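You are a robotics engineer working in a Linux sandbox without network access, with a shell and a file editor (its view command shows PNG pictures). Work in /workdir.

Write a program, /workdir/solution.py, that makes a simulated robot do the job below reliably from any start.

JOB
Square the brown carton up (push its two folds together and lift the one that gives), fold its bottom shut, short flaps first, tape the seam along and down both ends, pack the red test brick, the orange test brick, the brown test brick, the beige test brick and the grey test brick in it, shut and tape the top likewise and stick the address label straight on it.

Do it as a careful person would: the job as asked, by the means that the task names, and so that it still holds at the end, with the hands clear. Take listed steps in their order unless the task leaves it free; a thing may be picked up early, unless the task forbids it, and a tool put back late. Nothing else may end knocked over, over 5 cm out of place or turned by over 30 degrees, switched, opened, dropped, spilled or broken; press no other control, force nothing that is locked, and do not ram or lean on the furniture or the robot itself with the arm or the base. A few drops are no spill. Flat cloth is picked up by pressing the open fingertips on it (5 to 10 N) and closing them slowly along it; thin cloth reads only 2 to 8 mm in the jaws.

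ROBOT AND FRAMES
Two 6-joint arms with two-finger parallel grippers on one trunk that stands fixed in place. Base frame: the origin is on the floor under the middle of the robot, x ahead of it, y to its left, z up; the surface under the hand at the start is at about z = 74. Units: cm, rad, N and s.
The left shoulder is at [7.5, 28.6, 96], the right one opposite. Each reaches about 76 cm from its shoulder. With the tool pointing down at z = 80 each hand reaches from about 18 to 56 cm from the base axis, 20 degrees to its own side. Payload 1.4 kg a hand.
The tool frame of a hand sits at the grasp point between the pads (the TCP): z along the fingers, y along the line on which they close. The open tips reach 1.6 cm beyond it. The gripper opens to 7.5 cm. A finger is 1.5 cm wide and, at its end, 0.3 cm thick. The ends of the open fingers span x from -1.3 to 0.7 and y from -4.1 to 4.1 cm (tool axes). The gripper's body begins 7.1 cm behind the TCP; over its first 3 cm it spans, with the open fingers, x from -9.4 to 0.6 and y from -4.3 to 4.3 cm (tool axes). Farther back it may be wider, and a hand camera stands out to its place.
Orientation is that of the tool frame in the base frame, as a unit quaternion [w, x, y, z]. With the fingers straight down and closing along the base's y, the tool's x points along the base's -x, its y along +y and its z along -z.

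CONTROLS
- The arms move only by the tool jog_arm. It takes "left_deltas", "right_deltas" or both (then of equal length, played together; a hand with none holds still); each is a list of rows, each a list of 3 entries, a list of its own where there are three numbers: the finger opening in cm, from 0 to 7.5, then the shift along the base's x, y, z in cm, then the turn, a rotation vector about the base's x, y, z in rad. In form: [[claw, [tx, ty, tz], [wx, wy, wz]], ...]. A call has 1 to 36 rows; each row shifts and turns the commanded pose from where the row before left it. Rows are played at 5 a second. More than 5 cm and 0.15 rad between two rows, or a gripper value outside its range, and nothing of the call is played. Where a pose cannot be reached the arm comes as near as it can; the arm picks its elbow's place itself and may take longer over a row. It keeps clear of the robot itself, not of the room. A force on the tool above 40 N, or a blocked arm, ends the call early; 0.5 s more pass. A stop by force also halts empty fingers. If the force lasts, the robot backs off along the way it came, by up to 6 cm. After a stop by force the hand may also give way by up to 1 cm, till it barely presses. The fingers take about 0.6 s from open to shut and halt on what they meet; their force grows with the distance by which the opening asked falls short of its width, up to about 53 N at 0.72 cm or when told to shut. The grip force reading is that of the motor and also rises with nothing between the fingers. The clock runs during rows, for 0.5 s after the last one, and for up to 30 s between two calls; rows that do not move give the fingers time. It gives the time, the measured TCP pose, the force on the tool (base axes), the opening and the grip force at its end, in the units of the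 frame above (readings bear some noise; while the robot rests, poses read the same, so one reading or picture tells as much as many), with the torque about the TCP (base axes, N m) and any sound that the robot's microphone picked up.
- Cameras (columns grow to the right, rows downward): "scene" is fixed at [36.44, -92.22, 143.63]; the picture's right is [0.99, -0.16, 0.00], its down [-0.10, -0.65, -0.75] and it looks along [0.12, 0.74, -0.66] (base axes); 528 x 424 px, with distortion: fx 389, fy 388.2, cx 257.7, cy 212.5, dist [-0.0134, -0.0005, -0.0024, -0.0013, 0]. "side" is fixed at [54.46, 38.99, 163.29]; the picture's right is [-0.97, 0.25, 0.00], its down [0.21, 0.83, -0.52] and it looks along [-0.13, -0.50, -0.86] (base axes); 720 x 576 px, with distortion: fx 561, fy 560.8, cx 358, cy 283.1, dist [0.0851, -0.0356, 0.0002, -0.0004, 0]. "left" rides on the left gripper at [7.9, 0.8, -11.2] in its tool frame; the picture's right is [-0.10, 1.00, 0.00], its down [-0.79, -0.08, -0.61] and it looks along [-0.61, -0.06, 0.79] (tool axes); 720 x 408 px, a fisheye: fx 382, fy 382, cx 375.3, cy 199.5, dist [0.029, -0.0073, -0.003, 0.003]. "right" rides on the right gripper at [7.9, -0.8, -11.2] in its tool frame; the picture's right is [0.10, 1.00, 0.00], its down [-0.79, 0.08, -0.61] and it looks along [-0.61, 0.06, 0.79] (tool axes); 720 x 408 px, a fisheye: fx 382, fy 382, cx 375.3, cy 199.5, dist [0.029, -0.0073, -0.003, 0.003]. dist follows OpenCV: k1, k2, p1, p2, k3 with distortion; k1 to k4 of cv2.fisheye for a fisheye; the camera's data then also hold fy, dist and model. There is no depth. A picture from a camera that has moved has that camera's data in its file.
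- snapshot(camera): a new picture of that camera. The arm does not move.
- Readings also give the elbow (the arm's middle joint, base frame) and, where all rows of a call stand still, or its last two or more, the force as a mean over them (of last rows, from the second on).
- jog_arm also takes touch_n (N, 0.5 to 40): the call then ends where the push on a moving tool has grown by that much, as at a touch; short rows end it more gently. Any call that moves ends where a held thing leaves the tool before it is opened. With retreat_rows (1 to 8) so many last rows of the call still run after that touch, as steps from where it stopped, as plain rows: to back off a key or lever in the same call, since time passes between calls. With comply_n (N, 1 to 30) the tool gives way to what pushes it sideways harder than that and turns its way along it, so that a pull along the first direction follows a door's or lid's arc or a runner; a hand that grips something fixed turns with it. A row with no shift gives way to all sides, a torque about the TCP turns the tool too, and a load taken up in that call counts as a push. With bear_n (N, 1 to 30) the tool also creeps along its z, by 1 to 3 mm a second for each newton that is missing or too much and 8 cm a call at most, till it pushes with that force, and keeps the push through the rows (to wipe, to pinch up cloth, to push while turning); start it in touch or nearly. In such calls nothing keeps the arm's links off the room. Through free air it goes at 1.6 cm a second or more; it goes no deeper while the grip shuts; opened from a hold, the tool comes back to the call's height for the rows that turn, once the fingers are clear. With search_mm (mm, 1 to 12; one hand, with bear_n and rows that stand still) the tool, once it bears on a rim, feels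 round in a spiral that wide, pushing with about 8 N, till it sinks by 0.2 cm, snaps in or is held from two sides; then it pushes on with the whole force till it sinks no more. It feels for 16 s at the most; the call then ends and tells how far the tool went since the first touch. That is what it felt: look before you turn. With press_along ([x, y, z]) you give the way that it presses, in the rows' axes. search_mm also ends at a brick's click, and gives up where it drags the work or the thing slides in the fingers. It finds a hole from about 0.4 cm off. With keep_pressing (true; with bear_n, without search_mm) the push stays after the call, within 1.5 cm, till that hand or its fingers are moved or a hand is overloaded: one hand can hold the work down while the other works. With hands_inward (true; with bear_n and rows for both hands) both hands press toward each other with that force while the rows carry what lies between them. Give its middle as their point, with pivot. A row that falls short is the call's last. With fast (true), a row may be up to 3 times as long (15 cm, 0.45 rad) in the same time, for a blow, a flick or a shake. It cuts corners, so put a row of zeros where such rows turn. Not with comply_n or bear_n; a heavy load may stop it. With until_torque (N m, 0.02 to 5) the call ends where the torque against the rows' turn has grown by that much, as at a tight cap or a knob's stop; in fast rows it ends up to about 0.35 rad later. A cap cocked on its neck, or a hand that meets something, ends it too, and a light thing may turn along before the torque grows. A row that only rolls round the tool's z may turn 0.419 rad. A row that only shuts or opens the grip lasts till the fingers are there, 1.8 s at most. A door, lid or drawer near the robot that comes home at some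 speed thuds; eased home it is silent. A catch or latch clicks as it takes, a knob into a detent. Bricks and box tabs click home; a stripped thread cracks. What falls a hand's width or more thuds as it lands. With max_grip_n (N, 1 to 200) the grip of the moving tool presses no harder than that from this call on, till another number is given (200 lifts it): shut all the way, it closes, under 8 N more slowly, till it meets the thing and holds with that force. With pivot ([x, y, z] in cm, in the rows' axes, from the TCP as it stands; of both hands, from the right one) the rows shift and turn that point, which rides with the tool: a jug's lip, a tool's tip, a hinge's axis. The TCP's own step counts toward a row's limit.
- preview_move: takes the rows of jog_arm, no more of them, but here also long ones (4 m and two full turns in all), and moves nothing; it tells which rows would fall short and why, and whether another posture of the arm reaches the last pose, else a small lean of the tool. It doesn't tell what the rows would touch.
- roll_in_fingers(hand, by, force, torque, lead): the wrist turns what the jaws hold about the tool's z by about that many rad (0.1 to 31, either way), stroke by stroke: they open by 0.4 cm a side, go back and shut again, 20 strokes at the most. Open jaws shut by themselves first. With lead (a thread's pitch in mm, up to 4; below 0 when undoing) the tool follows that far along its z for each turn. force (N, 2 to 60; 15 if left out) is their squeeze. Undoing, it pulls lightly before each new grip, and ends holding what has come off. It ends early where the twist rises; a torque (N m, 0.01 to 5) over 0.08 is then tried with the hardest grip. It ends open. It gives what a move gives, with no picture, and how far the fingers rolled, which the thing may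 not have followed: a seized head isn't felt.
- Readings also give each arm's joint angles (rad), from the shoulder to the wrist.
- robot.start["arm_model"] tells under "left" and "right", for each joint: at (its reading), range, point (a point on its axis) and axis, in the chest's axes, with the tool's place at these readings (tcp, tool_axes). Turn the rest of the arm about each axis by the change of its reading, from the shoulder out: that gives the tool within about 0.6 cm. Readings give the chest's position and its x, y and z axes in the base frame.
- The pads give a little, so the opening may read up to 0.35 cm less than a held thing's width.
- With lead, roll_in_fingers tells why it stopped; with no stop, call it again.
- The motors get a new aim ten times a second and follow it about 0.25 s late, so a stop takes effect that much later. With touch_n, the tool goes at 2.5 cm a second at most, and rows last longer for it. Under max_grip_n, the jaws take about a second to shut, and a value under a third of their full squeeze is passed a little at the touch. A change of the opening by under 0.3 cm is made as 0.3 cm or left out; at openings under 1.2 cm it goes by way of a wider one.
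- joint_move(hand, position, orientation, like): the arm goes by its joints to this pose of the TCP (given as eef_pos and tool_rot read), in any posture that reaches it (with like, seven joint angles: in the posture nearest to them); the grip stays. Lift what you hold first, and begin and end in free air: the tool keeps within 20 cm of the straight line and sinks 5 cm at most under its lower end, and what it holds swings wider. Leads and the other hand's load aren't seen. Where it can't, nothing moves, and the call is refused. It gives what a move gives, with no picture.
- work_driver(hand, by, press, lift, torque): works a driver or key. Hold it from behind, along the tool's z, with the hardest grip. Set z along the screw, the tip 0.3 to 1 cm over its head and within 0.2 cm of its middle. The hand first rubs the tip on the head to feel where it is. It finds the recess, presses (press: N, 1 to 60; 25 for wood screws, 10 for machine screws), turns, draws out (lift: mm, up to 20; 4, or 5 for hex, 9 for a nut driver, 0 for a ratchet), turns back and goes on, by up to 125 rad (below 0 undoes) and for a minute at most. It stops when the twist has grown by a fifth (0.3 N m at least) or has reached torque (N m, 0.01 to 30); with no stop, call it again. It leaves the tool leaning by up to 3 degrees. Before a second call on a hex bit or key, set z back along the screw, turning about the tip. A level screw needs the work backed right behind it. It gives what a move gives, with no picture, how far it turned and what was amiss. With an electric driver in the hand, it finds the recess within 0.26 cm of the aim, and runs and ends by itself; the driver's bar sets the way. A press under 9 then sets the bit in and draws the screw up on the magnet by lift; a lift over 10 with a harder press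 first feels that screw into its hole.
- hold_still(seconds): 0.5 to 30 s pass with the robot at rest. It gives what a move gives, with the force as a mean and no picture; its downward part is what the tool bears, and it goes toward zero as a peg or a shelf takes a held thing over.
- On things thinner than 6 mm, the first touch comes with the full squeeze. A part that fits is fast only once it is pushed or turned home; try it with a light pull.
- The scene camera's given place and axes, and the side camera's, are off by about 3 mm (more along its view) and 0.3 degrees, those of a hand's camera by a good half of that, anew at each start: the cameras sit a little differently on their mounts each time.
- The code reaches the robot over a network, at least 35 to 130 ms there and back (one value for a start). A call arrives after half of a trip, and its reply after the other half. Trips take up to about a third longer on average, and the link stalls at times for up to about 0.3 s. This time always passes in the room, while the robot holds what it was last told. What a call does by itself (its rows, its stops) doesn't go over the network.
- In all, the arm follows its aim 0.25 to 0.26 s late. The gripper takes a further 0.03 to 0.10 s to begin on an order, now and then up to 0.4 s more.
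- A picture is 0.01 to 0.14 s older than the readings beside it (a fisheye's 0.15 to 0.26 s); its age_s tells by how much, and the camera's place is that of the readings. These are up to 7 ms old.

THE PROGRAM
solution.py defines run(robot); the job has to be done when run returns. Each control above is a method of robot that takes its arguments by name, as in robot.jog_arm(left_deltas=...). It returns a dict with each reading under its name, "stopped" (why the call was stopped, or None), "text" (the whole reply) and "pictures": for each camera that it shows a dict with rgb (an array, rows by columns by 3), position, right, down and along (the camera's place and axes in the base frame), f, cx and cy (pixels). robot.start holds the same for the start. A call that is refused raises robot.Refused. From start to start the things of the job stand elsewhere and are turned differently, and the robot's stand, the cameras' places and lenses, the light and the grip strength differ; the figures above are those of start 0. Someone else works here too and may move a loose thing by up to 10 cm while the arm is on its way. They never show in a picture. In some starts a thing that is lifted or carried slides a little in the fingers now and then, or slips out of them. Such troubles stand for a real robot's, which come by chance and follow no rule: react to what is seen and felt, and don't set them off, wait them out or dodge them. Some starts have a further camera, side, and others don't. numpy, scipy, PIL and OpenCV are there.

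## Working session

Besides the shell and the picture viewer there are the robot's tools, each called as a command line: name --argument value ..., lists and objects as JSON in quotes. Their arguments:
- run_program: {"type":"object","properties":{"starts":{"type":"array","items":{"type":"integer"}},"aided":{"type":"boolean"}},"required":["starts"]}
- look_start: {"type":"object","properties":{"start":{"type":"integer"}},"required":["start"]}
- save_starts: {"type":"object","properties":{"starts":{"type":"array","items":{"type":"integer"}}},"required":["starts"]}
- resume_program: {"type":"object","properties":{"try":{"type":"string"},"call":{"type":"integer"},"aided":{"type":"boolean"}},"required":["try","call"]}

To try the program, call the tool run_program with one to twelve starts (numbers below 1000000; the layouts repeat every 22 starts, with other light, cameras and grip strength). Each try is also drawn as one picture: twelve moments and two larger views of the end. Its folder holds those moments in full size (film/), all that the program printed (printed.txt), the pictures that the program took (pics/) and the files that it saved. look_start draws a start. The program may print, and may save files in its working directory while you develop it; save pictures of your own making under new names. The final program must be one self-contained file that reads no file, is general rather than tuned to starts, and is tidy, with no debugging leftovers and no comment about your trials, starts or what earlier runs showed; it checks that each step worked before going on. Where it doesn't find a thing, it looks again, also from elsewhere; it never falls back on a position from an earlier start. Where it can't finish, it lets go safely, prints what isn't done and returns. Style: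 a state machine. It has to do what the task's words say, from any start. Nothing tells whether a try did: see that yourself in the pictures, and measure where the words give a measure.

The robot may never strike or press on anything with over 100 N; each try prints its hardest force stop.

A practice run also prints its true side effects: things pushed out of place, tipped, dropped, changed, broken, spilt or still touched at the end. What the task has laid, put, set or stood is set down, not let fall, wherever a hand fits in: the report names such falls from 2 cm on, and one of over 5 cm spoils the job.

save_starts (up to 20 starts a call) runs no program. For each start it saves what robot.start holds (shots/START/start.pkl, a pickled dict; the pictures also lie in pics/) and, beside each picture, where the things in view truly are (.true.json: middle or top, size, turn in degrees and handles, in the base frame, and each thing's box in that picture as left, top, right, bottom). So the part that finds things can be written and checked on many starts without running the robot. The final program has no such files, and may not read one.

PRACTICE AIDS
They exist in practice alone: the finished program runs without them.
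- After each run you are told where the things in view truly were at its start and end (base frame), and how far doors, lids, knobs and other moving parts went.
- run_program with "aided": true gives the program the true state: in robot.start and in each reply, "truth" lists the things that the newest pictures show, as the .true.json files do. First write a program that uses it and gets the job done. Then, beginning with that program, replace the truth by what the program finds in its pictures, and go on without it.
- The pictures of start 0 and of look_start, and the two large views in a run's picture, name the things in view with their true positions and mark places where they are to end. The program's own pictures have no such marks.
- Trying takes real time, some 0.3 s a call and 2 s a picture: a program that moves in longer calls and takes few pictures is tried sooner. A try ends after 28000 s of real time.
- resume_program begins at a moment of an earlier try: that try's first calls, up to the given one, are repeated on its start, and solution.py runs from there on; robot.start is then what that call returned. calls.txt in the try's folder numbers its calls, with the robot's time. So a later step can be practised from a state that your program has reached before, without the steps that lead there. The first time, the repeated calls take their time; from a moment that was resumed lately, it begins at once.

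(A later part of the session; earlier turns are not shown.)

```bash
cd /workdir && cat src/e_job.py src/f_gun.py
```

```text
def other(hand):
    return HANDS[hand == "left"]


def body_points(parts):
    """Spheres of no size along the edges of a thing's parts."""
    points = np.vstack([pose(prism.points[::2]) for pose, prism in parts])
    return np.c_[points, np.zeros(len(points))]


VIEWS = (  # poses of the left and the right hand from which their cameras cover the table
    (Pose((33, 24, 100), heading(-5, 72)), Pose((33, -52, 100), heading(-15, 75))),
    (Pose((42, 28, 98), frame((0.2, -0.2, -1), Y)), Pose((44, -28, 98), frame((0.25, 0, -1), Y))),
    (Pose((42, 6, 98), frame((0.3, 0, -1), (-0.5, -1, 0))), Pose((38, -44, 97), heading(55, 62))),
    (Pose((40, 10, 97), heading(-72, 52)), Pose((28, -36, 97), heading(10, 52))),
)


REST = {"left": Pose((34, 20, 108), heading(-40, 40)), "right": Pose((28, -52, 108), heading(10, 40))}
ROOM = [Block(Pose((55, -20, TABLE - 5)), (66, 200, 10)), Block(Pose((83, 0, 90)), (20, 80, 40))]  # the table, the instruction card


class Bench:
    """What is known about the things on the table, and the ways of finding them."""

    def __init__(self, robot):
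        self.robot, self.rig = robot, Rig(robot)
        self.eyes = Eyes(robot, self.rig)
        self.carton = self.gun = self.label = self.gun_grip = self.gun_home = self.work_place = None
        self.label_grip = self.label_along = self.brick_grip = self.errand = None
        self.bricks, self.packed = {}, {}  # the bricks on the table, and the rows of those in the carton
        self.upright = self.holding = False  # whether the carton's top is up, and whether the left hand holds its flaps shut
        self.seams = 0
        self.visits, self.failures, self.tries, self.broken_off = Counter(), Counter(), 0, None
        self.loads = {hand: [] for hand in HANDS}  # the parts of what each hand holds, in its own frame

    def find_bricks(self, shots):
        for colour in BRICK_COLOURS:
            if colour not in self.bricks and colour not in self.packed:
                spots = self.eyes.spots(colour, shots, (22, 78, -25, 52), TABLE + 2.5, 4, 3)
                guesses = [Thing(partial(brick_shape, colour), (*spot, 0)) for spot in spots]
                found = self.eyes.best(guesses, shots, 3, 90, 0.75, self.carton.parts())
                if found and found.sure(20 * math.sqrt(len(shots))):
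                    self.bricks[colour] = found

    def find_gun(self, shots, spin=60):
        spots = self.eyes.spots("plastic", shots, (28, 85, -92, -20), TABLE + 5.5, 5, 3)
        found = self.eyes.best([Thing(gun_shape, (*spot, 15)) for spot in spots], shots, 2.25, spin, 0.75, self.carton.parts())
        return found if found and found.sure(40) else None

    def find_label(self, shots):
        spots = self.eyes.spots("white", shots, (46, 76, -15, 35), TABLE + LABEL_HEIGHT, 6, 4)
        found = self.eyes.best([Thing(label_shape, (*spot, 0)) for spot in spots], shots, 3, 50, 0.75)
        return found if found and found.sure(60, 0.7) else None

    def survey(self):
        """Looks at the table from several sides, finds everything and calibrates the arms on it."""
        rig, eyes = self.rig, self.eyes
        shots = [eyes.develop(name, picture) for name, picture in rig.last.get("pictures", {}).items() if name in eyes.errors]
        self.bricks = {}
        for left, right in VIEWS:
            lower = -2.0 * self.tries * Z
            rig.glide(left=left.shifted(lower), right=right.shifted(lower))
            rig.wait(0.5)
            shots += eyes.shoot("scene", *HANDS)
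        fixed = [shot for shot in shots if shot.name not in HANDS]
        self.carton = eyes.best([Thing(flat_shape, (45, -17, 10))], fixed[-2:], 21, 32, 1.5)
        if not self.carton.sure(60):
            raise Setback("the carton was not found")
        self.find_bricks(fixed[:4])
        self.gun = self.find_gun(fixed[-2:])
        if not eyes.calibrate([t for t in (self.carton, self.gun, *self.bricks.values()) if t], shots):
            raise Setback("the hands' cameras could not be matched with the table")
        self.bricks = {colour: thing for colour, thing in self.bricks.items() if thing.sure(150, 0.65)}
        self.find_bricks(shots)
        self.gun = self.gun if self.gun and self.gun.sure(150) else self.find_gun(shots)
        self.label = self.find_label(shots)
        if not self.gun or not self.label or len(self.bricks) < len(BRICK_COLOURS):
            raise Setback("not everything was found")

    def obstacles(self, *but):
        """Blocks for the bricks on the table and the label feeder."""
        blocks = [Block(on_table(t.numbers, BRICK[2] / 2), BRICK) for colour, t in self.bricks.items() if colour not in but]
        return blocks + [Block(on_table(self.label.numbers, FEEDER[2] / 2) * Pose(2.6 * X), FEEDER)]

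    def surroundings(self):
        """Blocks for all that a hand has to keep clear of."""
        gun = [] if self.gun_grip else blocks_of(self.gun.parts()[:2] + self.gun.parts()[3:])
        return ROOM + self.obstacles() + gun + blocks_of(self.carton.parts())

    def balls(self, hand, pose, claw=None):
        """Spheres that fill an arm and what it holds."""
        balls = arm_balls(hand, pose, self.rig.claw[hand] if claw is None else claw)
        if self.loads[hand]:
            balls = np.vstack([balls, body_points([(pose * place, prism) for place, prism in self.loads[hand]])])
        return balls

    def travel(self, hand, goal, claw=None):
        """Takes a hand to a pose by the plainest route that keeps clear of the things and of the other arm."""
        rig, blocks, start = self.rig, self.surroundings(), self.rig.aim[hand]
        claw = rig.claw[hand] if claw is None else claw
        others = self.balls(other(hand), rig.aim[other(hand)])

        @lru_cache(maxsize=None)
        def room(a, b):
            poses = ARMS[hand].swing(a, b)
            sweep = [self.balls(hand, pose, claw) for pose in poses]
            return min(clearance(np.vstack(sweep), blocks), min(apart(balls, others) for balls in sweep[::-2]) - 2, ease(hand, *poses[::-2]) / 5 + 1)

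        leaving, arriving = ([[], [end.shifted(6 * Z)], [end.shifted(13 * Z)], [(end * Pose(-7 * Z)).shifted(4 * Z)]] for end in (start, goal))
        routes = [a + via + b + [goal] for via in ([], [REST[hand]]) for a in leaving for b in arriving]
        enough, best = min(2.5, room(goal, goal) - 0.2), (-np.inf, None)
        for route in sorted(routes, key=len):
            gap = min(room(a, b) for a, b in zip([start] + route, route))
            if gap > best[0] + 0.2:
                best = (gap, route)
            if gap >= enough:
                break
        self.note("travel %s %.1f via %d" % (hand, best[0], len(best[1]) - 1), quiet=best[0] >= 1.5)
        if not rig.glide(claws={hand: claw}, **{hand: best[1]}) and rig.aim[hand].gap(ARMS[hand].nearest(goal))[0] > 2:
            raise Setback(f"the {hand} arm did not get through")

    def look(self, thing, *cameras, count=40, **options):
        """Fits a thing to new pictures from the cameras named, and if they don't show it, from all cameras."""
        shots = self.eyes.shoot(*cameras)
        if self.eyes.refind(thing, shots, count, **options):
            return True
        shots += self.eyes.shoot(*(name for name in self.eyes.errors if name not in cameras))
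        return self.eyes.refind(thing, shots, count, **options)

    def approach(self, hand, thing, hover, claw, cameras=None, **options):
        """Takes a hand to its pose by a thing, hover(), and follows the thing if it is seen to lie elsewhere."""
        for _ in range(4):
            pose = hover()
            self.travel(hand, pose, claw)
            self.rig.settle(**{hand: pose})
            if not self.look(thing, *(cameras or [hand]), **options):
                return False
            distance, angle = pose.gap(hover())
            if distance < 1.5 and angle < 8:
                return True
        return False


GUN_WEIGHT = 5.0
WORK = Pose((-19.3, 3.2, -0.4), frame(turn(Y, -15) @ -Z, X))  # the grip for taping, with the camera towards the roller
CARRY = [Pose((-20.3, 3.2, -0.4), frame(turn(Y, -tilt) @ -Z, -X)) for tilt in (20, 30, 42)]  # grips for moving the gun
PARKING = ((43, -60, 30), (41, -66, 20), (48, -72, 0), (48, -78, -10))  # the first two suit both kinds of grip


class Gun(Bench):
    """Picking the tape gun up and laying it down, always with the right hand."""

    def with_gun(self, gun):
        """The command under which the hand carries the gun at a pose."""
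        return ARMS["right"].lean(gun * self.gun_grip, GUN_WEIGHT * Z, gun(BALANCE))

    def holds_gun(self):
        return 1.6 < self.rig.width("right") < 3.4 and self.rig.claw["right"] == 0

    def reach(self, grip, *places):
        """The least margin of the arm's joints for a grip on the gun lying at these places."""
        return ARMS["right"].margin(*((gun_lying(*place) * grip).shifted(rise * Z) for place in places for rise in (0, 7)))

    def take_gun(self, grip, rise=3.0):
        rig = self.rig

        def hold():
            return gun_lying(*self.gun.numbers) * grip

        if not self.approach("right", self.gun, lambda: hold().shifted(7 * Z), 6):
            raise Setback("the tape gun was not where it had been", "seek_gun")
        if self.gun_home is None:
            self.gun_home = self.gun.numbers.copy()
        rig.move(right=[hold().shifted(3.5 * Z), hold()], speed=1.5, rest=2)
        rig.grip("right", 0)
        self.gun_grip, lying = grip, gun_lying(*self.gun.numbers)
        self.loads["right"] = [(grip.inv() * pose, prism) for pose, prism in GUN]
        if self.holds_gun():
            rig.move(right=[self.with_gun(lying), self.with_gun(lying.shifted(rise * Z))], speed=1)
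        self.check_gun()

    def check_gun(self):
        if not self.holds_gun():
            self.rig.grip("right", 6)
            self.gun_grip, self.loads["right"] = None, []
            self.rig.move(right=self.rig.aim["right"].shifted(8 * Z))
            raise Setback("the tape gun is not in the hand", "seek_gun")

    def lay_gun(self, place):
        rig, lying = self.rig, gun_lying(*place)
        self.travel("right", self.with_gun(lying.shifted(3 * Z)))
        self.check_gun()
        rig.settle(right=lying.shifted(3 * Z) * self.gun_grip)
        rig.move(right=[self.with_gun(lying.shifted(0.3 * Z)), lying * self.gun_grip], speed=0.7, rest=2)
        rig.grip("right", 6)
        self.gun_grip, self.loads["right"] = None, []
        rig.move(right=rig.aim["right"].shifted(7 * Z), speed=2, rest=2)
        self.gun.numbers = vec(*place)
        if not self.look(self.gun, "right"):
            raise Setback("the tape gun is not where it was laid", "seek_gun")

    def move_gun(self, place):
        if not self.gun_grip:
            self.take_gun(max(CARRY, key=lambda grip: min(self.reach(grip, self.gun.numbers, place), 20)))
        self.lay_gun(place)

    def return_gun(self):
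        """Lays the gun back where it lay at first, or just beside that place if the carton now stands too near."""
        blocks = blocks_of(self.carton.parts())

        def merit(place):
            hands = [arm_balls("right", gun_lying(*place) * grip, 6) for grip in CARRY]
            room = clearance(np.vstack([body_points(gun_shape(place)), *hands]), blocks)
            return min(room, 1.5) - np.linalg.norm((place - self.gun_home) * (0.4, 0.4, 0.07))

        place = max((self.gun_home + (x, y, yaw) for x in (0, -1.5, 1.5) for y in (0, -1.5, -3) for yaw in (0, 8, 16)), key=merit)
        self.note("gun home %s %.1f" % (place - self.gun_home, merit(place)))
        self.move_gun(place)
        if np.greater(on_table(self.gun.numbers).gap(on_table(self.gun_home)), (3.6 + 0.2 * self.tries, 22)).any():
            raise Setback("the tape gun is not back at its place")
```

```bash
cd /workdir && cat src/h_flaps.py src/c_clear.py
```

```text
CREASE = 45
DRIFT = vec(-1.3, -1.6, 4)  # how the carton gives while its short flaps are creased
CORNER = 5.5  # the opening with which the left hand fits round the carton's edge


def on_flap(out, angle, radius, lift=0.0):
    """A point over a flap's outer face and that face's normal, in the carton's frame.

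    out is the way that the flap's wall faces; angle is 0 for an open flap and 90 for a shut one."""
    hinge = LONG * out if out[0] else SHORT * out - 0.4 * Z
    fold = turn(np.cross(out, Z), angle)
    return hinge + fold @ (radius * Z + lift * out), fold @ out


def at_end_walls(axis, left, right, squeeze=9.0, gap=0.0):
    """Commands for the closed fingertips to squeeze the end walls along the y of a frame; left and right are headings."""
    poses = {"right": (-1, heading(*right) @ turn(Z, 30)), "left": (1, heading(*left) @ turn(Z, 20))}
    return {hand: ARMS[hand].lean(axis * tip(R, (0, side * (LENGTH / 2 + 0.55 + gap), 0)), axis.R @ vec(0, -side * squeeze, 0.07 * squeeze))
            for hand, (side, R) in poses.items()}


def in_step(*steps):
    return {hand: [step[hand] for step in steps] for hand in HANDS}


class Folding(Squaring):
    """Folding the upper flaps of the standing carton."""

    @property
    def box(self):
        return rim(self.upright, self.carton.numbers)

    def at(self, hand, R, point, force=(0, 0, 0)):
        """The command that holds the fingertips at a point of the carton, pushing with a force."""
        return ARMS[hand].lean(self.box * tip(R, point), self.box.R @ vec(*force))

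    def bearing(self, force):
        """The command with which the left hand bears on the carton with a force, or with as much of it as the soft arm
        allows: an arm that trails its command by more than 9 cm counts as blocked."""
        commands = (ARMS["left"].lean(self.rest, self.box.R @ vec(*force) * share) for share in 0.97 ** np.arange(70))
        return next((command for command in commands if command.gap(self.rig.pose("left"))[0] < 8.5), self.rest)

    def bear_down(self, pose, *force):
        """Makes the left fingertips bear on the carton from where they are read to be."""
        self.rest = pose.shifted(self.rig.pose("left")(TIP) - pose(TIP))
        self.brace(*force)

    def brace(self, *force):
        if not self.rig.move(left=self.bearing(force), speed=1.2, rest=2):
            raise Setback("the left hand could not bear on the carton", "seek_carton")

    def ready(self, claws, hover, unfold=False):
        """Takes the hands to their poses by the standing carton, hover(), and follows it if it is seen to stand elsewhere."""
        for _ in range(3):
            before, poses = self.box, hover()
            for hand, pose in poses.items():
                self.travel(hand, pose, claws[hand])
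            self.rig.settle(**poses)
            if not self.look(self.carton, "scene", *poses, count=60, unfold=unfold):
                break
            distance, angle = before.gap(self.box)
            if distance < 2 and angle < 7:
                return
        raise Setback("the carton was not where it had been", "seek_carton")

    def check_place(self):
        if self.tries < 3 and np.greater(on_table(self.carton.numbers).gap(on_table(self.work_place)), (4.2, 10)).any():
            raise Setback("the carton has strayed from the work place", "shift_carton")

    def squeeze_ends(self, tips):
        """Takes the carton between the closed fingertips; tips(squeeze, gap) gives the commands for both hands."""
        rig = self.rig
        for hand, pose in tips(0, 3).items():
            self.travel(hand, pose, 0)
        rig.settle(**tips(0, 3))
        rig.move(**in_step(tips(0), tips(9)), speed=0.7, spin=3, rest=2)
        span = np.linalg.norm(rig.pose("left")(TIP) - rig.pose("right")(TIP))
        self.note("squeezed %.1f" % span, ["scene"])
        if abs(span - LENGTH - 1) > 2.5:
            raise Setback("the carton is not between the fingertips", "seek_carton")

    def shift_carton(self):
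        """Slides the carton back to the work place. One whose walls can still shear is drawn by a flap instead."""
        if not self.upright and self.carton.numbers[7] < 50:
            return "crease_flaps"

        def tips(squeeze, gap=0.0):
            return at_end_walls(self.box * Pose((-5.5, 0, -4.5)), (-100, 32), (20, 26), squeeze, gap)

        self.squeeze_ends(tips)
        self.carton.numbers[:3] = self.work_place
        self.rig.move(**tips(9), speed=0.8, spin=2, rest=3)
        self.rig.move(**in_step(tips(0), tips(0, 3)), speed=1)
        self.inspect()
        return self.broken_off

    def poke(self, hand, side, angle, push=0.0, lift=0.5):
        """The closed fingertips on the short flap at the left (side 1) or the right (side -1)."""
        point, normal = on_flap(side * Y, angle, 6.5, lift)
        if hand == "left":
            R = heading(-88, 24, -X)
        elif side < 0:
            R = plumb(np.interp(angle, [0, 90, 148], [32, 18, 10]), np.interp(angle, [0, 90, 153], [5, -16, -24]))
        else:
            R = plumb(np.interp(angle, [40, 90, 148], [25, 18, 10]), np.interp(angle, [40, 90, 148], [-18, -5, 8]))
        return self.at(hand, R, point, -push * normal)

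    def by_right_flap(self, angle, radius=5.0, down=0.0):
        """The right hand with the right short flap between its fingers."""
        R = turn(-X, angle) @ turn(Y, -25) @ frame(-Z, -X)
        pose = self.at("right", R, on_flap(-Y, angle, radius)[0], (0, 0, -down))
        return pose.turned(turn(Z, self.carton.numbers[3] - 90), self.box(-SHORT * Y))

    def crease_flaps(self):
        """The open tube shears away from a push. So the right hand pinches its short flap, draws the carton by it to the
        work place and bends it in, which wedges the walls square; then the left hand bends the other one as far."""
        rig, (_, at_left, _, at_right) = self.rig, np.minimum(self.carton.numbers[4:], CREASE)
        self.ready({"left": OPEN, "right": 5}, lambda: {"left": VIEW_CARTON["left"], "right": self.by_right_flap(at_right, 11)})
        rig.move(right=[self.by_right_flap(at_right, radius) for radius in (10, 5)], speed=1.2)
        rig.grip("right", 0)
        self.note("pinched %.2f" % rig.width("right"))
        if rig.width("right") < 0.12:
            raise Setback("the short flap is not in the fingers", "seek_carton")
        self.carton.numbers[:4] = *(self.work_place - DRIFT), 90
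        rig.move(right=self.by_right_flap(at_right, down=0.3), speed=1, spin=3)
        rig.move(right=[self.by_right_flap(angle, down=1.5) for angle in np.linspace(at_right, CREASE + 3, 5)], speed=1, spin=4, rest=2)
        self.note("rolled")
        self.travel("left", self.poke("left", 1, at_left, lift=4.5), 0)
        rig.move(left=[self.poke("left", 1, angle, 3.5) for angle in np.linspace(at_left, CREASE, 4)], speed=1, rest=4)
        self.note("creased")
        rig.move(left=self.poke("left", 1, 24, lift=4), right=[self.by_right_flap(angle, down=0.5) for angle in (34, 24)], speed=1.2, spin=4)
        rig.grip("right", 4)
        rig.move(right=self.by_right_flap(24, 11), speed=2)
        self.carton.numbers[[0, 1, 2, 5, 7]] = *self.work_place, 24, 24

    def short_flaps(self):
        """Folds both short flaps in together, then each in turn far past shut, so that they stay down."""
        rig, deepest = self.rig, (136, 136) if self.upright else (153, 147)
        _, at_left, _, at_right = np.minimum(self.carton.numbers[4:], 40)
        self.ready({"left": 0, "right": 0}, lambda: {"right": self.poke("right", -1, at_right, lift=4), "left": self.poke("left", 1, at_left, lift=4)})
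        self.check_place()
        sweep = [(a, f) for a, f in ((-10, 0), (0, 0), (15, 3), (30, 4), (50, 4), (70, 4), (88, 3)) if a > min(at_left, at_right) - 8]
        rig.move(left=[self.poke("left", 1, a, f) for a, f in sweep], right=[self.poke("right", -1, a, f) for a, f in sweep], speed=1)
        self.note("both")
        rig.move(right=[self.poke("right", -1, a, 4) for a in (110, 125, deepest[0])], speed=1)
        rig.wait(8)
        self.note("right over")
        rig.move(right=[self.poke("right", -1, a) for a in (120, 90, 65)], left=[self.poke("left", 1, a) for a in (70, 45, 25)], speed=1.5)
        back = self.at("left", heading(-88, 14, -X), (0, LENGTH / 2 + 0.5, -3))
        rig.move(left=[self.poke("left", 1, 0, lift=4), back.shifted(2 * self.box.R[:, 1]), back])
        rig.move(right=[self.poke("right", 1, 40, lift=5), self.poke("right", 1, 40)])
        rig.move(right=[self.poke("right", 1, a, 4) for a in (65, 90, 110, 125, deepest[1])], speed=1)
        rig.wait(8)
        self.note("left over")
        rig.move(right=[self.poke("right", 1, a) for a in (120, 90, 65)], speed=1.5)
        rig.move(right=rig.aim["right"].shifted(9 * Z), left=back.shifted(6 * self.box.R[:, 1] + 5 * Z))
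        self.carton.numbers[[5, 7]] = self.carton.expected[[5, 7]] = 82
        self.inspect()
        if self.carton.numbers[[5, 7]].min() < 45:
            raise Setback("the short flaps do not stay down")

    def on_near(self, across, height, dip, force=(0, 0, 0)):
        return self.at("right", heading(12, dip), (across, -3, height), force)

    def on_far(self, angle, lead=0, force=(0, 0, 0), along=8.0):
        """The left hand with the far flap between its fingers, rolled ahead of it by lead degrees."""
        return self.at("left", turn(-Y, angle + lead) @ heading(-90, 20), on_flap(X, angle, 7)[0] + along * Y, force)

    def over_short_flaps(self, height, push=0.0):
        """The right hand across both short flaps: its fingertips on the left one and the corner of its body on the right one."""
        return self.at("right", plumb(5, 45), (-3.4, 6, height), (0, 0, -push))

    def roll_far_flap(self, *angles, lead=0, rest=2):
        self.rig.move(left=[self.on_far(angle, lead, (0, 0, -1)) for angle in angles], speed=1, spin=5, rest=rest)

    def pinch_far_flap(self, angle):
        rig = self.rig
        self.ready({"left": OPEN, "right": 0}, lambda: {"right": self.on_near(-13, 8, 45), "left": self.on_far(angle, along=16)})
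        self.check_place()
        rig.move(left=self.on_far(angle), speed=1.5)
        rig.move(left=self.on_far(angle, force=(0, 0, -1)), claws={"left": 0}, rest=3)
        self.note("pinched %.2f" % rig.width("left"))
        if not 0.12 < rig.width("left") < 0.8:
            raise Setback("the far flap is not in the fingers", "seek_carton")

    def start_far_flap(self):
        """Short flaps that stand a little high jam the long ones. They are held down till the far flap is over them."""
        rig = self.rig
        self.travel("right", self.over_short_flaps(11))
        rig.move(right=[self.over_short_flaps(2.5)], speed=1.5, rest=0)
        rig.move(right=[self.over_short_flaps(-0.8), self.over_short_flaps(-0.8, 5)], speed=0.8, rest=2)
        self.note("bridged", ["left"])
        self.roll_far_flap(20, 40, 52, lead=6)
        self.note("started w%.2f" % rig.width("left"))
        rig.move(right=self.over_short_flaps(11), speed=2)
        if rig.width("left") > 0.8:
            raise Setback("the far flap does not give", "seek_carton")

    def fold_near_flap(self, far, firm):
        """The right fingertips push the near flap shut, against the left hand's pinch, and stay on it."""
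        rig = self.rig
        self.travel("right", self.on_near(-12, 7.3, 45))
        self.roll_far_flap(far)
        held = rig.pose("left").inv() * self.box
        for steps in (((-9, 7.3, 45, 2, 0), (-5.5, 6.5, 45, 6, 2), (-3, 4, 50, 4, 5)), ((-3, 0.3, 55, 0, 8),)):
            rig.move(right=[self.on_near(across, height, dip, (ahead * firm, 0, -down)) for across, height, dip, ahead, down in steps],
                     left=[self.on_far(far, force=(-ahead * firm, 0, -1)) for *_, ahead, _ in steps], speed=1, rest=2)
            pinch = (self.box * held.inv())(TIP)
            box = self.box.turned(turn(Z, wrap(yaw_of(rig.pose("left") * held) - yaw_of(self.box))), pinch)
            self.carton.numbers[:3] = *(box.p + rig.pose("left")(TIP) - pinch)[:2], yaw_of(box)
            self.note("follow %s tip %s" % (self.carton.numbers[:3].round(1), self.box.inv()(rig.pose("right")(TIP)).round(1)))
            if self.box.inv()(rig.pose("right")(TIP))[0] < -7:
                raise Setback("the near flap does not give", "seek_carton" if self.upright else "short_flaps")

    def long_flaps(self):
        """Creases both long flaps, which then stay more than half shut."""
        rig, (far, near) = self.rig, np.minimum(self.carton.numbers[[4, 6]], 55)
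        if min(far, near) > 35:
            return
        self.pinch_far_flap(far)
        if far < 25 and self.upright:
            self.start_far_flap()
            far = 48
        far = far if far > 25 else 0
        self.fold_near_flap(far, near < 25)
        self.roll_far_flap(*(angle for angle in (20, 40, 60, 72) if angle > far), lead=6, rest=15)
        self.note("far 72")
        self.roll_far_flap(58, 48, rest=1)
        rig.grip("left", 3)
        rig.move(left=self.on_far(48, along=17), speed=1.5)
        rig.move(right=[self.on_near(-5, 6, 50), self.on_near(-9, 11, 50)], speed=2)
        self.carton.numbers[[4, 6]] = 50

    def astride(self, height, push=0.0):
        """The right fingertips on either side of the seam."""
        return self.at("right", plumb(0, -12 - 1.8 * height), (0, -8, height), (0, 0, -push))

    def at_corner(self, gap, height, force=(0, 0, 0)):
        """The left hand round the upper left edge: one fingertip across the seam and the other against the end wall."""
        R = heading(-90, 46) @ turn(Z, -90)
        reach = CORNER / 2 * np.abs(R[:, 1])
        return self.at("left", R, vec(-0.5, LENGTH / 2 + gap, BOARD / 2 + height) - reach, force)

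    def shut_flaps(self):
        """The right hand presses both long flaps shut, and the left one takes them over."""
        rig = self.rig
        self.ready({"left": CORNER, "right": OPEN}, lambda: {"left": self.at_corner(7, 5), "right": self.astride(9.5)}, unfold=True)
        if self.carton.numbers[[4, 6]].min() < 35:
            raise Setback("the long flaps stand open", "long_flaps")
        self.check_place()
        steps = ((7.5, 0, OPEN), (6, 0, OPEN), (4.5, 0, OPEN), *zip(np.linspace(3.6, 0.2, 9), np.linspace(1, 14, 9), np.linspace(OPEN, 3.5, 9)))
        rig.play({"right": [(self.astride(height, push), claw) for height, push, claw in (*steps, *steps[-1:] * 5)]})
        self.note("astride %s" % self.box.inv()(rig.pose("right")(TIP)).round(1))
        if abs(self.box.inv()(rig.pose("right")(TIP))[2]) > 1.6:
            raise Setback("the long flaps do not go shut", "seek_carton")
        self.carton.numbers[4:] = 90
        self.ready({"left": CORNER}, lambda: {"left": self.at_corner(3, 2.5)})
        rig.move(left=[self.at_corner(1, 1.3), self.at_corner(0, 1.3, (0, -2.5, 0)), self.at_corner(0, 0, (0, -2.5, -4))], speed=0.6, rest=2)
        self.note("corner %s" % (self.box.R.T @ (rig.pose("left")(TIP) - self.at_corner(0, 0)(TIP))).round(1))
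        if np.linalg.norm(rig.pose("left")(TIP) - self.at_corner(0, 0)(TIP)) > 1.6:
            raise Setback("the left hand missed the carton's edge", "seek_carton")
        self.bear_down(self.at_corner(0, 0), 0, -2.5, -11)
        self.holding = True
        rig.move(right=[self.astride(0), self.astride(7)], speed=1.5)
        self.travel("right", VIEW_CARTON["right"], OPEN)
        seen = self.look(self.carton, "scene", *HANDS, count=60)
        self.note("held %s" % self.box.inv()(rig.pose("left")(TIP)).round(1))
        if not seen or self.carton.numbers[[4, 6]].min() < 70:
            raise Setback("the left hand does not hold both long flaps", "seek_carton")


class Block:
    """An upright or tilted box that the hands keep clear of."""

    def __init__(self, pose, size):
        self.pose, self.half = pose, np.asarray(size, float) / 2

    def distance(self, points):
        q = np.abs(self.pose.inv()(points)) - self.half
        return np.linalg.norm(np.maximum(q, 0), axis=-1) + np.minimum(q.max(-1), 0)


def blocks_of(parts):
    """A block round each of a thing's parts."""
    return [Block(pose * Pose((prism.corners.min(0) + prism.corners.max(0)) / 2), np.ptp(prism.corners, axis=0)) for pose, prism in parts]


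@lru_cache(maxsize=64)
def finger_balls(opening):
    """Spheres (x, y, z, radius) in the tool frame that fill the two wedge-shaped fingers."""
    balls = []
    for t in np.linspace(0, 1, 9):
        r = 0.15 + 1.2 * t
        for x in np.linspace(0.7 - r, -1.3 - 8.1 * t + r, 2 + int(4 * t)):
            balls += [(x, side * (opening / 2 + r), 1.45 - 8.4 * t, r) for side in (1, -1)]
    return np.array(balls)


def arm_balls(hand, pose, opening):
    """Spheres in the base frame that fill the fingers, the hand, its camera, the wrist and the forearm."""
    arm = ARMS[hand]
    own = [(x, y, -8.6, 1.6) for x in (-7.9, -5.6, -3.2, -0.9) for y in (-2.8, 0, 2.8)]
    own += [(-4.4, 0, z, 3.1) for z in (-11.5, -14)]
    own += [(x, -0.1 * arm.sign * x, -11.8, 0.7) for x in np.linspace(0, 7, 6)] + [(8.6, -0.8 * arm.sign, -12.1, 2.0)]
    balls = np.vstack([finger_balls(opening), own])
    balls[:, :3] = pose(balls[:, :3])
    _, axes, at = arm.chain(arm.solve(pose)[0])
    up, fore = -arm.sign * axes[4], unit(turn(axes[2], arm.FORE_TILT) @ (at[3] - at[2]))
    rest = [(*at[4], 3.6), (*(at[4] + 4 * up), 3.4), (*(at[4] + 7.5 * up), 3.0), (*at[3], 4.0)]
    rest += [(*(at[3] - t * fore), 3.2) for t in np.linspace(4, 24, 6)]
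    rest += [(*(at[1] + t * (at[2] - at[1])), 4.2) for t in np.linspace(0, 1, 7)]
    return np.vstack([balls, rest])


def clearance(balls, blocks):
    """The least gap between spheres and blocks."""
    return min(((block.distance(balls[:, :3]) - balls[:, 3]).min() for block in blocks), default=np.inf)


def apart(balls, others):
    """The least gap between two sets of spheres."""
    return (np.linalg.norm(balls[:, None, :3] - others[:, :3], axis=2) - balls[:, 3:] - others[:, 3]).min()


PLATE = Block(Pose((3.5, 0, 87)), (27, 88, 5))  # the arms' own mounting plate


def ease(hand, *poses):
    """The least margin, in degrees, to the arm's limits; a cm of room to the robot's own body counts as five."""
    worst = ARMS[hand].margin(*poses)
    for pose in poses:
        balls = arm_balls(hand, pose, 3)
        worst = min(worst, 5 * min(apart(balls[:-13], balls[-7:]), clearance(balls[:-7], [PLATE]) - 1))
    return worst
```

```bash
cd /workdir && cat src/i_tape.py src/z_job.py
```

```text
TAIL = 5.8  # how far the roller goes down each end wall
END = LENGTH / 2 + ROLLER
VIEW_END = Pose((46, -64, 99), heading(20, 35) @ turn(Z, -20))  # from here the right hand's camera sees the right end wall


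def held_gun(hand, grip, numbers):
    """The gun in the hand, shifted and turned there by six numbers."""
    return [(hand * nudge(numbers) * grip.inv() * pose, part) for pose, part in GUN]


class Taping(Folding):
    """Taping the seam from the right end wall to the left one, while the left hand holds the carton."""

    def stage_gun(self):
        """Lays the gun where the grip for taping is within reach."""
        if self.reach(WORK, self.gun.numbers) < 4:
            room = blocks_of(self.carton.parts())
            self.move_gun(next((p for p in PARKING[:2] if clearance(body_points(gun_shape(p)), room) > 9), PARKING[1]))

    def gun_at(self, along, height, slope):
        """The gun with its roller at a point over the seam; slope is the handle's, 90 when upright."""
        nose = -(turn(X, slope) @ Y)
        return self.box * Pose((0, along, height), np.column_stack([nose, np.cross(-X, nose), -X]))

    def roller(self, along, height, slope, force=(0, 0)):
        """The command with which the roller presses there, along the seam and upward."""
        gun, arm = self.gun_at(along, height, slope), ARMS["right"]
        return arm.lean(arm.lean(gun * self.gun_grip, self.box.R @ vec(0, *force), gun.p), GUN_WEIGHT * Z, gun(BALANCE))

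    def roller_place(self):
        return (self.box.inv() * self.rig.pose("right") * self.gun_grip.inv()).p

    def roll(self, *steps, speed=0.5, **left):
        """Takes the roller through places, each with its slope and force."""
        ran = self.rig.move(right=[self.roller(*step) for step in steps], speed=speed, spin=3, rest=2, **left)
        self.note("roll %s -> %s rips %d" % (np.round(steps[-1][:3], 1), self.roller_place().round(1), self.rig.heard["rip"]), roller=True)
        if not ran or not self.holds_gun():
            raise Setback("the taping was stopped", "seek_carton")

    def give_way(self, side):
        """Takes the carton to have slid as far as the roller, which presses on an end wall, has got."""
        slid = self.roller_place()[1] - side * (END - 0.5)
        self.carton.numbers[:2] += slid * self.box.R[:2, 1]
        if abs(slid) > 3.5:
            raise Setback("the carton slid away under the roller", "seek_carton")

    def fetch_gun(self):
        """Takes the gun to the right end wall, and finds how it truly sits in the hand and where that wall is."""
        rig, before = self.rig, self.box
        if not self.gun_grip:
            self.take_gun(WORK)
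        self.travel("right", self.roller(-END - 5, 2, 95))
        self.check_gun()
        rig.settle(right=self.gun_at(-END - 5, 2, 95) * self.gun_grip)
        gun = Thing(partial(held_gun, rig.pose("right"), self.gun_grip), np.zeros(6), (0.8, 0.4, 0.5, 2, 4, 2))
        shots = self.eyes.shoot("scene", *HANDS)
        self.eyes.fit([gun], shots, (2.0, 1.5, 1.0, 0.6, 0.4), others=self.carton.parts())
        self.note("gun fit %s %d/%d" % (gun.numbers, gun.matched, gun.seen))
        if gun.sure(30):
            self.gun_grip = self.gun_grip * nudge(gun.numbers).inv()
        if not self.eyes.refind(self.carton, shots, 40, gun.parts(), unfold=False) or np.greater(before.gap(self.box), (3, 8)).any():
            raise Setback("the carton was not where it had been", "seek_carton")

    def tape_right_end(self):
        """Presses the tape's end on the wall, against the left hand's push, and rolls up to the edge. The tape is heard
        to come off the roll; if it is not, the roller goes down again and presses harder."""
        roll, heard = self.roll, self.rig.heard
        for force in (7, 9):
            roll((-END - 2, -TAIL, 107), speed=1.5)
            roll((-END, -TAIL, 107), (-END, -TAIL, 107, (2.5, 0)), (-END, -TAIL, 107, (force, 0)),
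                 left=[self.bearing((0, -push, -11)) for push in (2.5, 3.5, force - 1)], speed=0.7)
            self.give_way(-1)
            roll((-END, -TAIL + 0.4, 107, (force, 0)), (-END, -2.5, 107, (force, 0.5)), speed=0.4)
            top = -0.6 + np.clip(-2.5 - self.roller_place()[2], 0, 1.2)
            roll((-END, top, 107, (force, 0.5)), speed=0.4)
            roll((-END, top, 105, (0.5, 0)), left=self.bearing((0, -2, -11)), speed=1)
            if heard["rip"] >= 2:
                return

    def hold(self, back, height, push=0.0):
        """The left fingertips over the far flap, beside the gun's path; back takes them towards the corner."""
        return self.at("left", heading(-128, 12) @ turn(Z, -50), (3.9 + back / 3, 5.5 + back, height + 0.9), (0, 0, -push))

    def tape_top(self):
        """Tapes the first third, which then holds the flaps while the left hand moves aside, and rolls on to the left edge."""
        rig, roll = self.rig, self.roll
        roll((-END - 0.3, 3.2, 98), (-11.1, 3.2, 88), (-11.1, 2.6, 86), speed=0.8)
        rig.settle(right=self.gun_at(-11.1, 2.6, 86) * self.gun_grip)
        roll((-11.1, 1.37, 86), (-11.1, 1.37, 86, (0, -3)))
        if self.roller_place()[2] < 0.4:
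            raise Setback("the roller missed the top", "seek_carton")
        roll((-11.1, 1.37, 86, (0, -8)), (-3, 1.37, 80, (0.5, -8)), speed=0.6)
        rig.move(left=[self.at_corner(0, 0), self.at_corner(1.5, 1.5), self.at_corner(2, 5), self.hold(5, 3)], claws={"left": CORNER + 0.8}, speed=1.5)
        roll((4, 1.37, 60, (0.5, -8)), (9, 1.37, 48, (0.4, -7)), speed=0.6)
        back = next((back for back in (0, 1.5, 3) if ARMS["left"].margin(self.hold(back, 0, 10)) > 8), 4)
        rig.move(left=[self.hold(back, 1.5), self.hold(back, 0, 3)], claws={"left": 0}, speed=1, rest=2)
        self.bear_down(self.hold(back, 0), 0, 0, -20)
        roll((11.2, 1.37, 42, (0.3, -6)), speed=0.5)

    def tape_left_end(self):
        """Rolls down the left wall. Only the weight of the left hand holds the carton, so the push starts light."""
        roll, heard = self.roll, self.rig.heard
        roll((11.3, 1.6, 42), (END + 0.9, 1.4, 40), speed=0.8)
        before = heard["rip"]
        for force in (5.5, 7):
            roll((END + 0.7, -0.7, 40), speed=1)
            roll((END, -0.7, 40), (END, -0.7, 40, (-2.5, 0)), (END, -0.9, 40, (-force, -0.3)), left=[self.bearing((0, push, -20)) for push in (0, 2, 5)])
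            self.give_way(1)
            roll((END, -TAIL, 40, (-force, -0.3)), speed=0.4)
            self.give_way(1)
            if heard["rip"] >= before + 2:
                return
            roll((END + 0.7, -TAIL, 40), left=self.bearing((0, 0, -20)), speed=1)

    def cut_tape(self):
        """Tilts the blade into the tape, lets the carton go and draws the gun away."""
        rig, roll = self.rig, self.roll
        for slope in (50, 58):
            if not rig.heard["snap"]:
                roll((END, -TAIL, slope, (-3, 0)), speed=1)
        roll((END + 0.7, -TAIL, 45), left=self.bearing((0, 0, -6)), speed=1)
        rig.move(left=[self.rest, self.rest.shifted(3 * Z)], speed=1)
        rig.move(left=[self.hold(6, 6), self.at("left", heading(-110, 20), (14, 26, 12)), Pose((44, 22, 100), heading(-70, 25))], claws={"left": OPEN})
        self.holding = False
        roll((END + 1.5, -TAIL, 62), (END + 6, -TAIL + 1, 70), speed=0.8)
        roll((END + 6, 9, 65), speed=1.5)

    def draw_gun_back(self):
        """Takes the roller off the carton, so that it does not shove it once the left hand lets go."""
        (_, along, height), gun = self.roller_place(), self.rig.pose("right") * self.gun_grip.inv()
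        out = self.box.R @ (4 * Z if height > 0.3 else 4 * np.sign(along) * Y)
        self.rig.move(right=[self.with_gun(gun), self.with_gun(gun.shifted(out))], speed=1.5)

    def tape(self):
        if not self.holding:
            return "shut_flaps"
        self.fetch_gun()
        self.rig.heard.clear()
        try:
            self.tape_right_end()
            self.tape_top()
            self.tape_left_end()
            self.cut_tape()
        except Setback:
            self.draw_gun_back()
            raise
        self.note("rips %s" % self.rig.heard)

    def stow_gun(self):
        """Lays the gun down again where it was taken from."""
        if self.gun_grip:
            self.lay_gun(self.gun.numbers)

    def tape_seen(self, shots, along, height, normal):
        """How much more orange the seam's line is at a place than the card on both sides of it, in the best picture of it."""
        points = self.box(np.array([[(v, along, height) for v in row] for row in ((-1.2, -0.4, 0.4, 1.2), (-6, -4.5, 4.5, 6))]))
        steps = []
        for shot in shots:
            pixels = shot.project(points)
            if unit(shot.pose.p - points[0, 1]) @ self.box.R @ normal > 0.2 and shot.sample(shot.free, pixels).min() > 0.99:
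                warmth = shot.sample(shot.features, pixels)[..., 1:].sum(-1)
                steps.append(np.median(warmth[0]) - np.median(warmth[1]))
        return max(steps, default=np.inf)

    def check_tape(self):
        """Looks whether the tape runs along the whole seam and down both ends."""
        self.carton.numbers[4:] = 90
        self.travel("right", VIEW_END, OPEN)
        self.rig.wait(0.5)
        shots = self.eyes.shoot("right")
        shots += self.inspect()
        self.eyes.fit([self.carton], shots)
        ends = [self.tape_seen(shots, side * LENGTH / 2, height, side * Y) for side in (-1, 1) for height in (-1.3, -2.3, -3.3)]
        top = [self.tape_seen(shots, along, BOARD / 2, Z) for along in np.linspace(-10.5, 10.5, 11)]
        self.note("tape seen %s %s" % (np.round(ends, 2), np.round(top, 2)))
        if min(ends + top) < 0.2 and self.tries < 2:
            raise Setback("the tape has not taken everywhere", "shut_flaps")
        self.seams += 1
        return "fetch_label" if self.upright else "lay_over"


class Job(Labelling):
    """The state machine. A state that works out leads to the one that it returns, or else to the next in NEXT."""

    NEXT = {"survey": "clear_gun", "clear_gun": "slide_carton", "slide_carton": "open_carton", "open_carton": "square",
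            "square": "stand_up", "stand_up": "stage_gun", "stage_gun": "crease_flaps", "crease_flaps": "short_flaps",
            "short_flaps": "long_flaps", "long_flaps": "shut_flaps", "shut_flaps": "tape", "tape": "stow_gun",
            "stow_gun": "check_tape", "lay_over": "stand_upright", "stand_upright": "pack", "set_brick": "pack",
            "put_brick": "pack", "fetch_label": "stick_label", "stick_label": "rub_label", "rub_label": "return_gun",
            "return_gun": "done"}
    MOST_FAILURES = 7

    def back_off(self):
        """Takes the load off the hands and draws empty ones back from whatever they are at."""
        rig = self.rig
        for hand in HANDS:
            pose = rig.pose(hand)
            if self.loads[hand] or (self.holding and hand == "left"):
                continue
            if rig.aim[hand].gap(pose)[0] > 1.5 or clearance(self.balls(hand, pose), self.surroundings()) < 2:
                rig.move(**{hand: pose}, speed=2, claws={hand: max(rig.claw[hand], 2.5)})
                rig.move(**{hand: (pose * Pose(-4 * Z)).shifted(3 * Z)}, speed=1.5)

    def look_round(self, **views):
        """Pictures from all cameras, with the hands named a little farther from their poses at each new attempt."""
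        for hand, pose in views.items():
            self.travel(hand, pose.shifted(vec(-2, 0, 1.5) * (self.tries % 4)), None if self.loads[hand] else OPEN)
        self.rig.wait(0.5)
        return self.eyes.shoot(*self.eyes.errors)

    def seek_gun(self):
        """Looks for the gun all over its side of the table, then goes back to the step that needed it."""
        found = self.find_gun(self.look_round(right=VIEWS[0][1].shifted(vec(3, -4, 2))), 180)
        if not found:
            raise Setback("the tape gun was not found")
        self.gun = found
        return self.broken_off

    def seek_bricks(self):
        """Looks for the bricks that are not yet packed on the table, and for those that are not there in the carton."""
        shots = self.look_round(left=VIEWS[self.tries % 2][0], right=Pose((40, -22, 104), plumb(25, 10)))
        shots += self.look_round(left=VIEWS[2][0], right=VIEW_CARTON["right"])
        self.bricks = {}
        self.find_bricks(shots)
        for colour in set(BRICK_COLOURS) - {*self.bricks, *self.packed}:
            fallen = Thing(partial(brick_shape, colour), (*self.carton.numbers[:2], 0))
            if not self.eyes.best([fallen], shots, 9, 90, 1.0, self.carton.parts()).sure(20, 0.4):
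                raise Setback(f"the {colour} brick was not found")
            self.packed[colour] = self.packing_grips()[0][-1]
        return "pack"

    def seek_label(self):
        """Looks for the label on its feeder, and else on the carton."""
        shots = self.look_round(left=VIEW_CARTON["left"].shifted(12 * Y), right=VIEW_CARTON["right"])
        found = self.find_label(shots)
        if found:
            self.label = found
            return "fetch_label"
        if self.eyes.best([Thing(stuck_label, self.carton.numbers[:3] + (0, 0, 90))], shots, 10, 30).sure(40):
            return "return_gun"
        raise Setback("the label was not found")

    def seek_carton(self):
        """Finds where the carton is and which way up, and picks the step that goes on from there."""
        was, here = self.broken_off, self.carton.numbers[:3]
        self.holding = False
        self.back_off()
        self.stow_gun()
        shots = self.look_round(**VIEW_CARTON)
        if was in ("slide_carton", "open_carton", "square", "stand_up"):
            guesses = {state: Thing(tube_shape, (*here, angle), (20,), hinges=[3])
                       for state, angle in (("slide_carton", 2), ("square", 40), ("stand_up", 85))}
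            guesses.update({"stage_gun": standing(False, here, SPREAD)} if was == "stand_up" else {})
        elif was in ("lay_over", "stand_upright"):
            guesses = {"lay_over": standing(False, here, SHUT), "stand_upright": Thing(lying_shape, (*here, 90), (1,)),
                       "pack": standing(True, here, SPREAD)}
        else:
            guesses = {was: standing(self.upright, here, self.carton.numbers[4:])}
        found = [state for state, thing in guesses.items() if self.eyes.refind(thing, shots, 100, wide=15)]
        if not found:
            raise Setback("the carton was not found")
        state = max(found, key=lambda state: guesses[state].matched ** 2 / guesses[state].seen)
        self.carton, self.upright = guesses[state], self.upright or state == "pack"
        if self.carton.shape is tube_shape:
            angle = self.carton.numbers[3]
            return "slide_carton" if angle < 8 else "square" if angle < 74 else "stand_up"
        return state

    def work(self, state="survey"):
        """Runs the states till the job is done or one of them has failed too often. Gives the last state."""
        while state != "done":
            step = state, self.seams, len(self.packed)
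            self.tries = self.failures[step]
            if self.tries == self.MOST_FAILURES:
                break
            self.visits[state] += 1
            self.note("== %s t%.0f" % (state, self.rig.last["time"]), plain=True)
            try:
                state = getattr(self, state)() or self.NEXT[state]
            except Setback as setback:
                print(f"{state}: {setback}")
                self.failures[step] += 1
                if not state.startswith(("seek", "shift")):
                    self.broken_off = state
                state = setback.state or state
                with suppress(Setback):
                    self.back_off()
            if self.note("next", state=state): return state
        return state

    def leave(self):
        """Sets down what the hands still hold and takes them clear of everything."""
        self.holding = False
        with suppress(Setback):
            self.back_off()
        with suppress(Setback):
            self.stow_gun()
        for hand in HANDS:
            with suppress(Setback):
                if self.loads[hand] and self.rig.width(hand) > 2.8:
                    self.errand = self.errand[0], hand, self.bricks[self.errand[0]].numbers
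                    self.set_brick()
                self.travel(hand, REST[hand], None if self.loads[hand] else OPEN)

    def report(self, state):
        steps = {"squaring the carton up": self.visits["stage_gun"], "shutting and taping the bottom": self.seams > 0,
                 **{f"packing the {colour} brick": colour in self.packed for colour in BRICK_COLOURS},
                 "shutting and taping the top": self.seams > 1, "sticking the label on": self.visits["return_gun"],
                 "putting the tape gun back": state == "done" or self.gun_home is None}
        left = [step for step, done in steps.items() if not done]
        print(f"Gave up at {state}. Not done: {', '.join(left)}." if left else "The carton is packed, taped and labelled.")


def run(robot):
    job = Job(robot)
    state = job.work()
    if state != "survey":
        job.leave()
    job.report(state)
```

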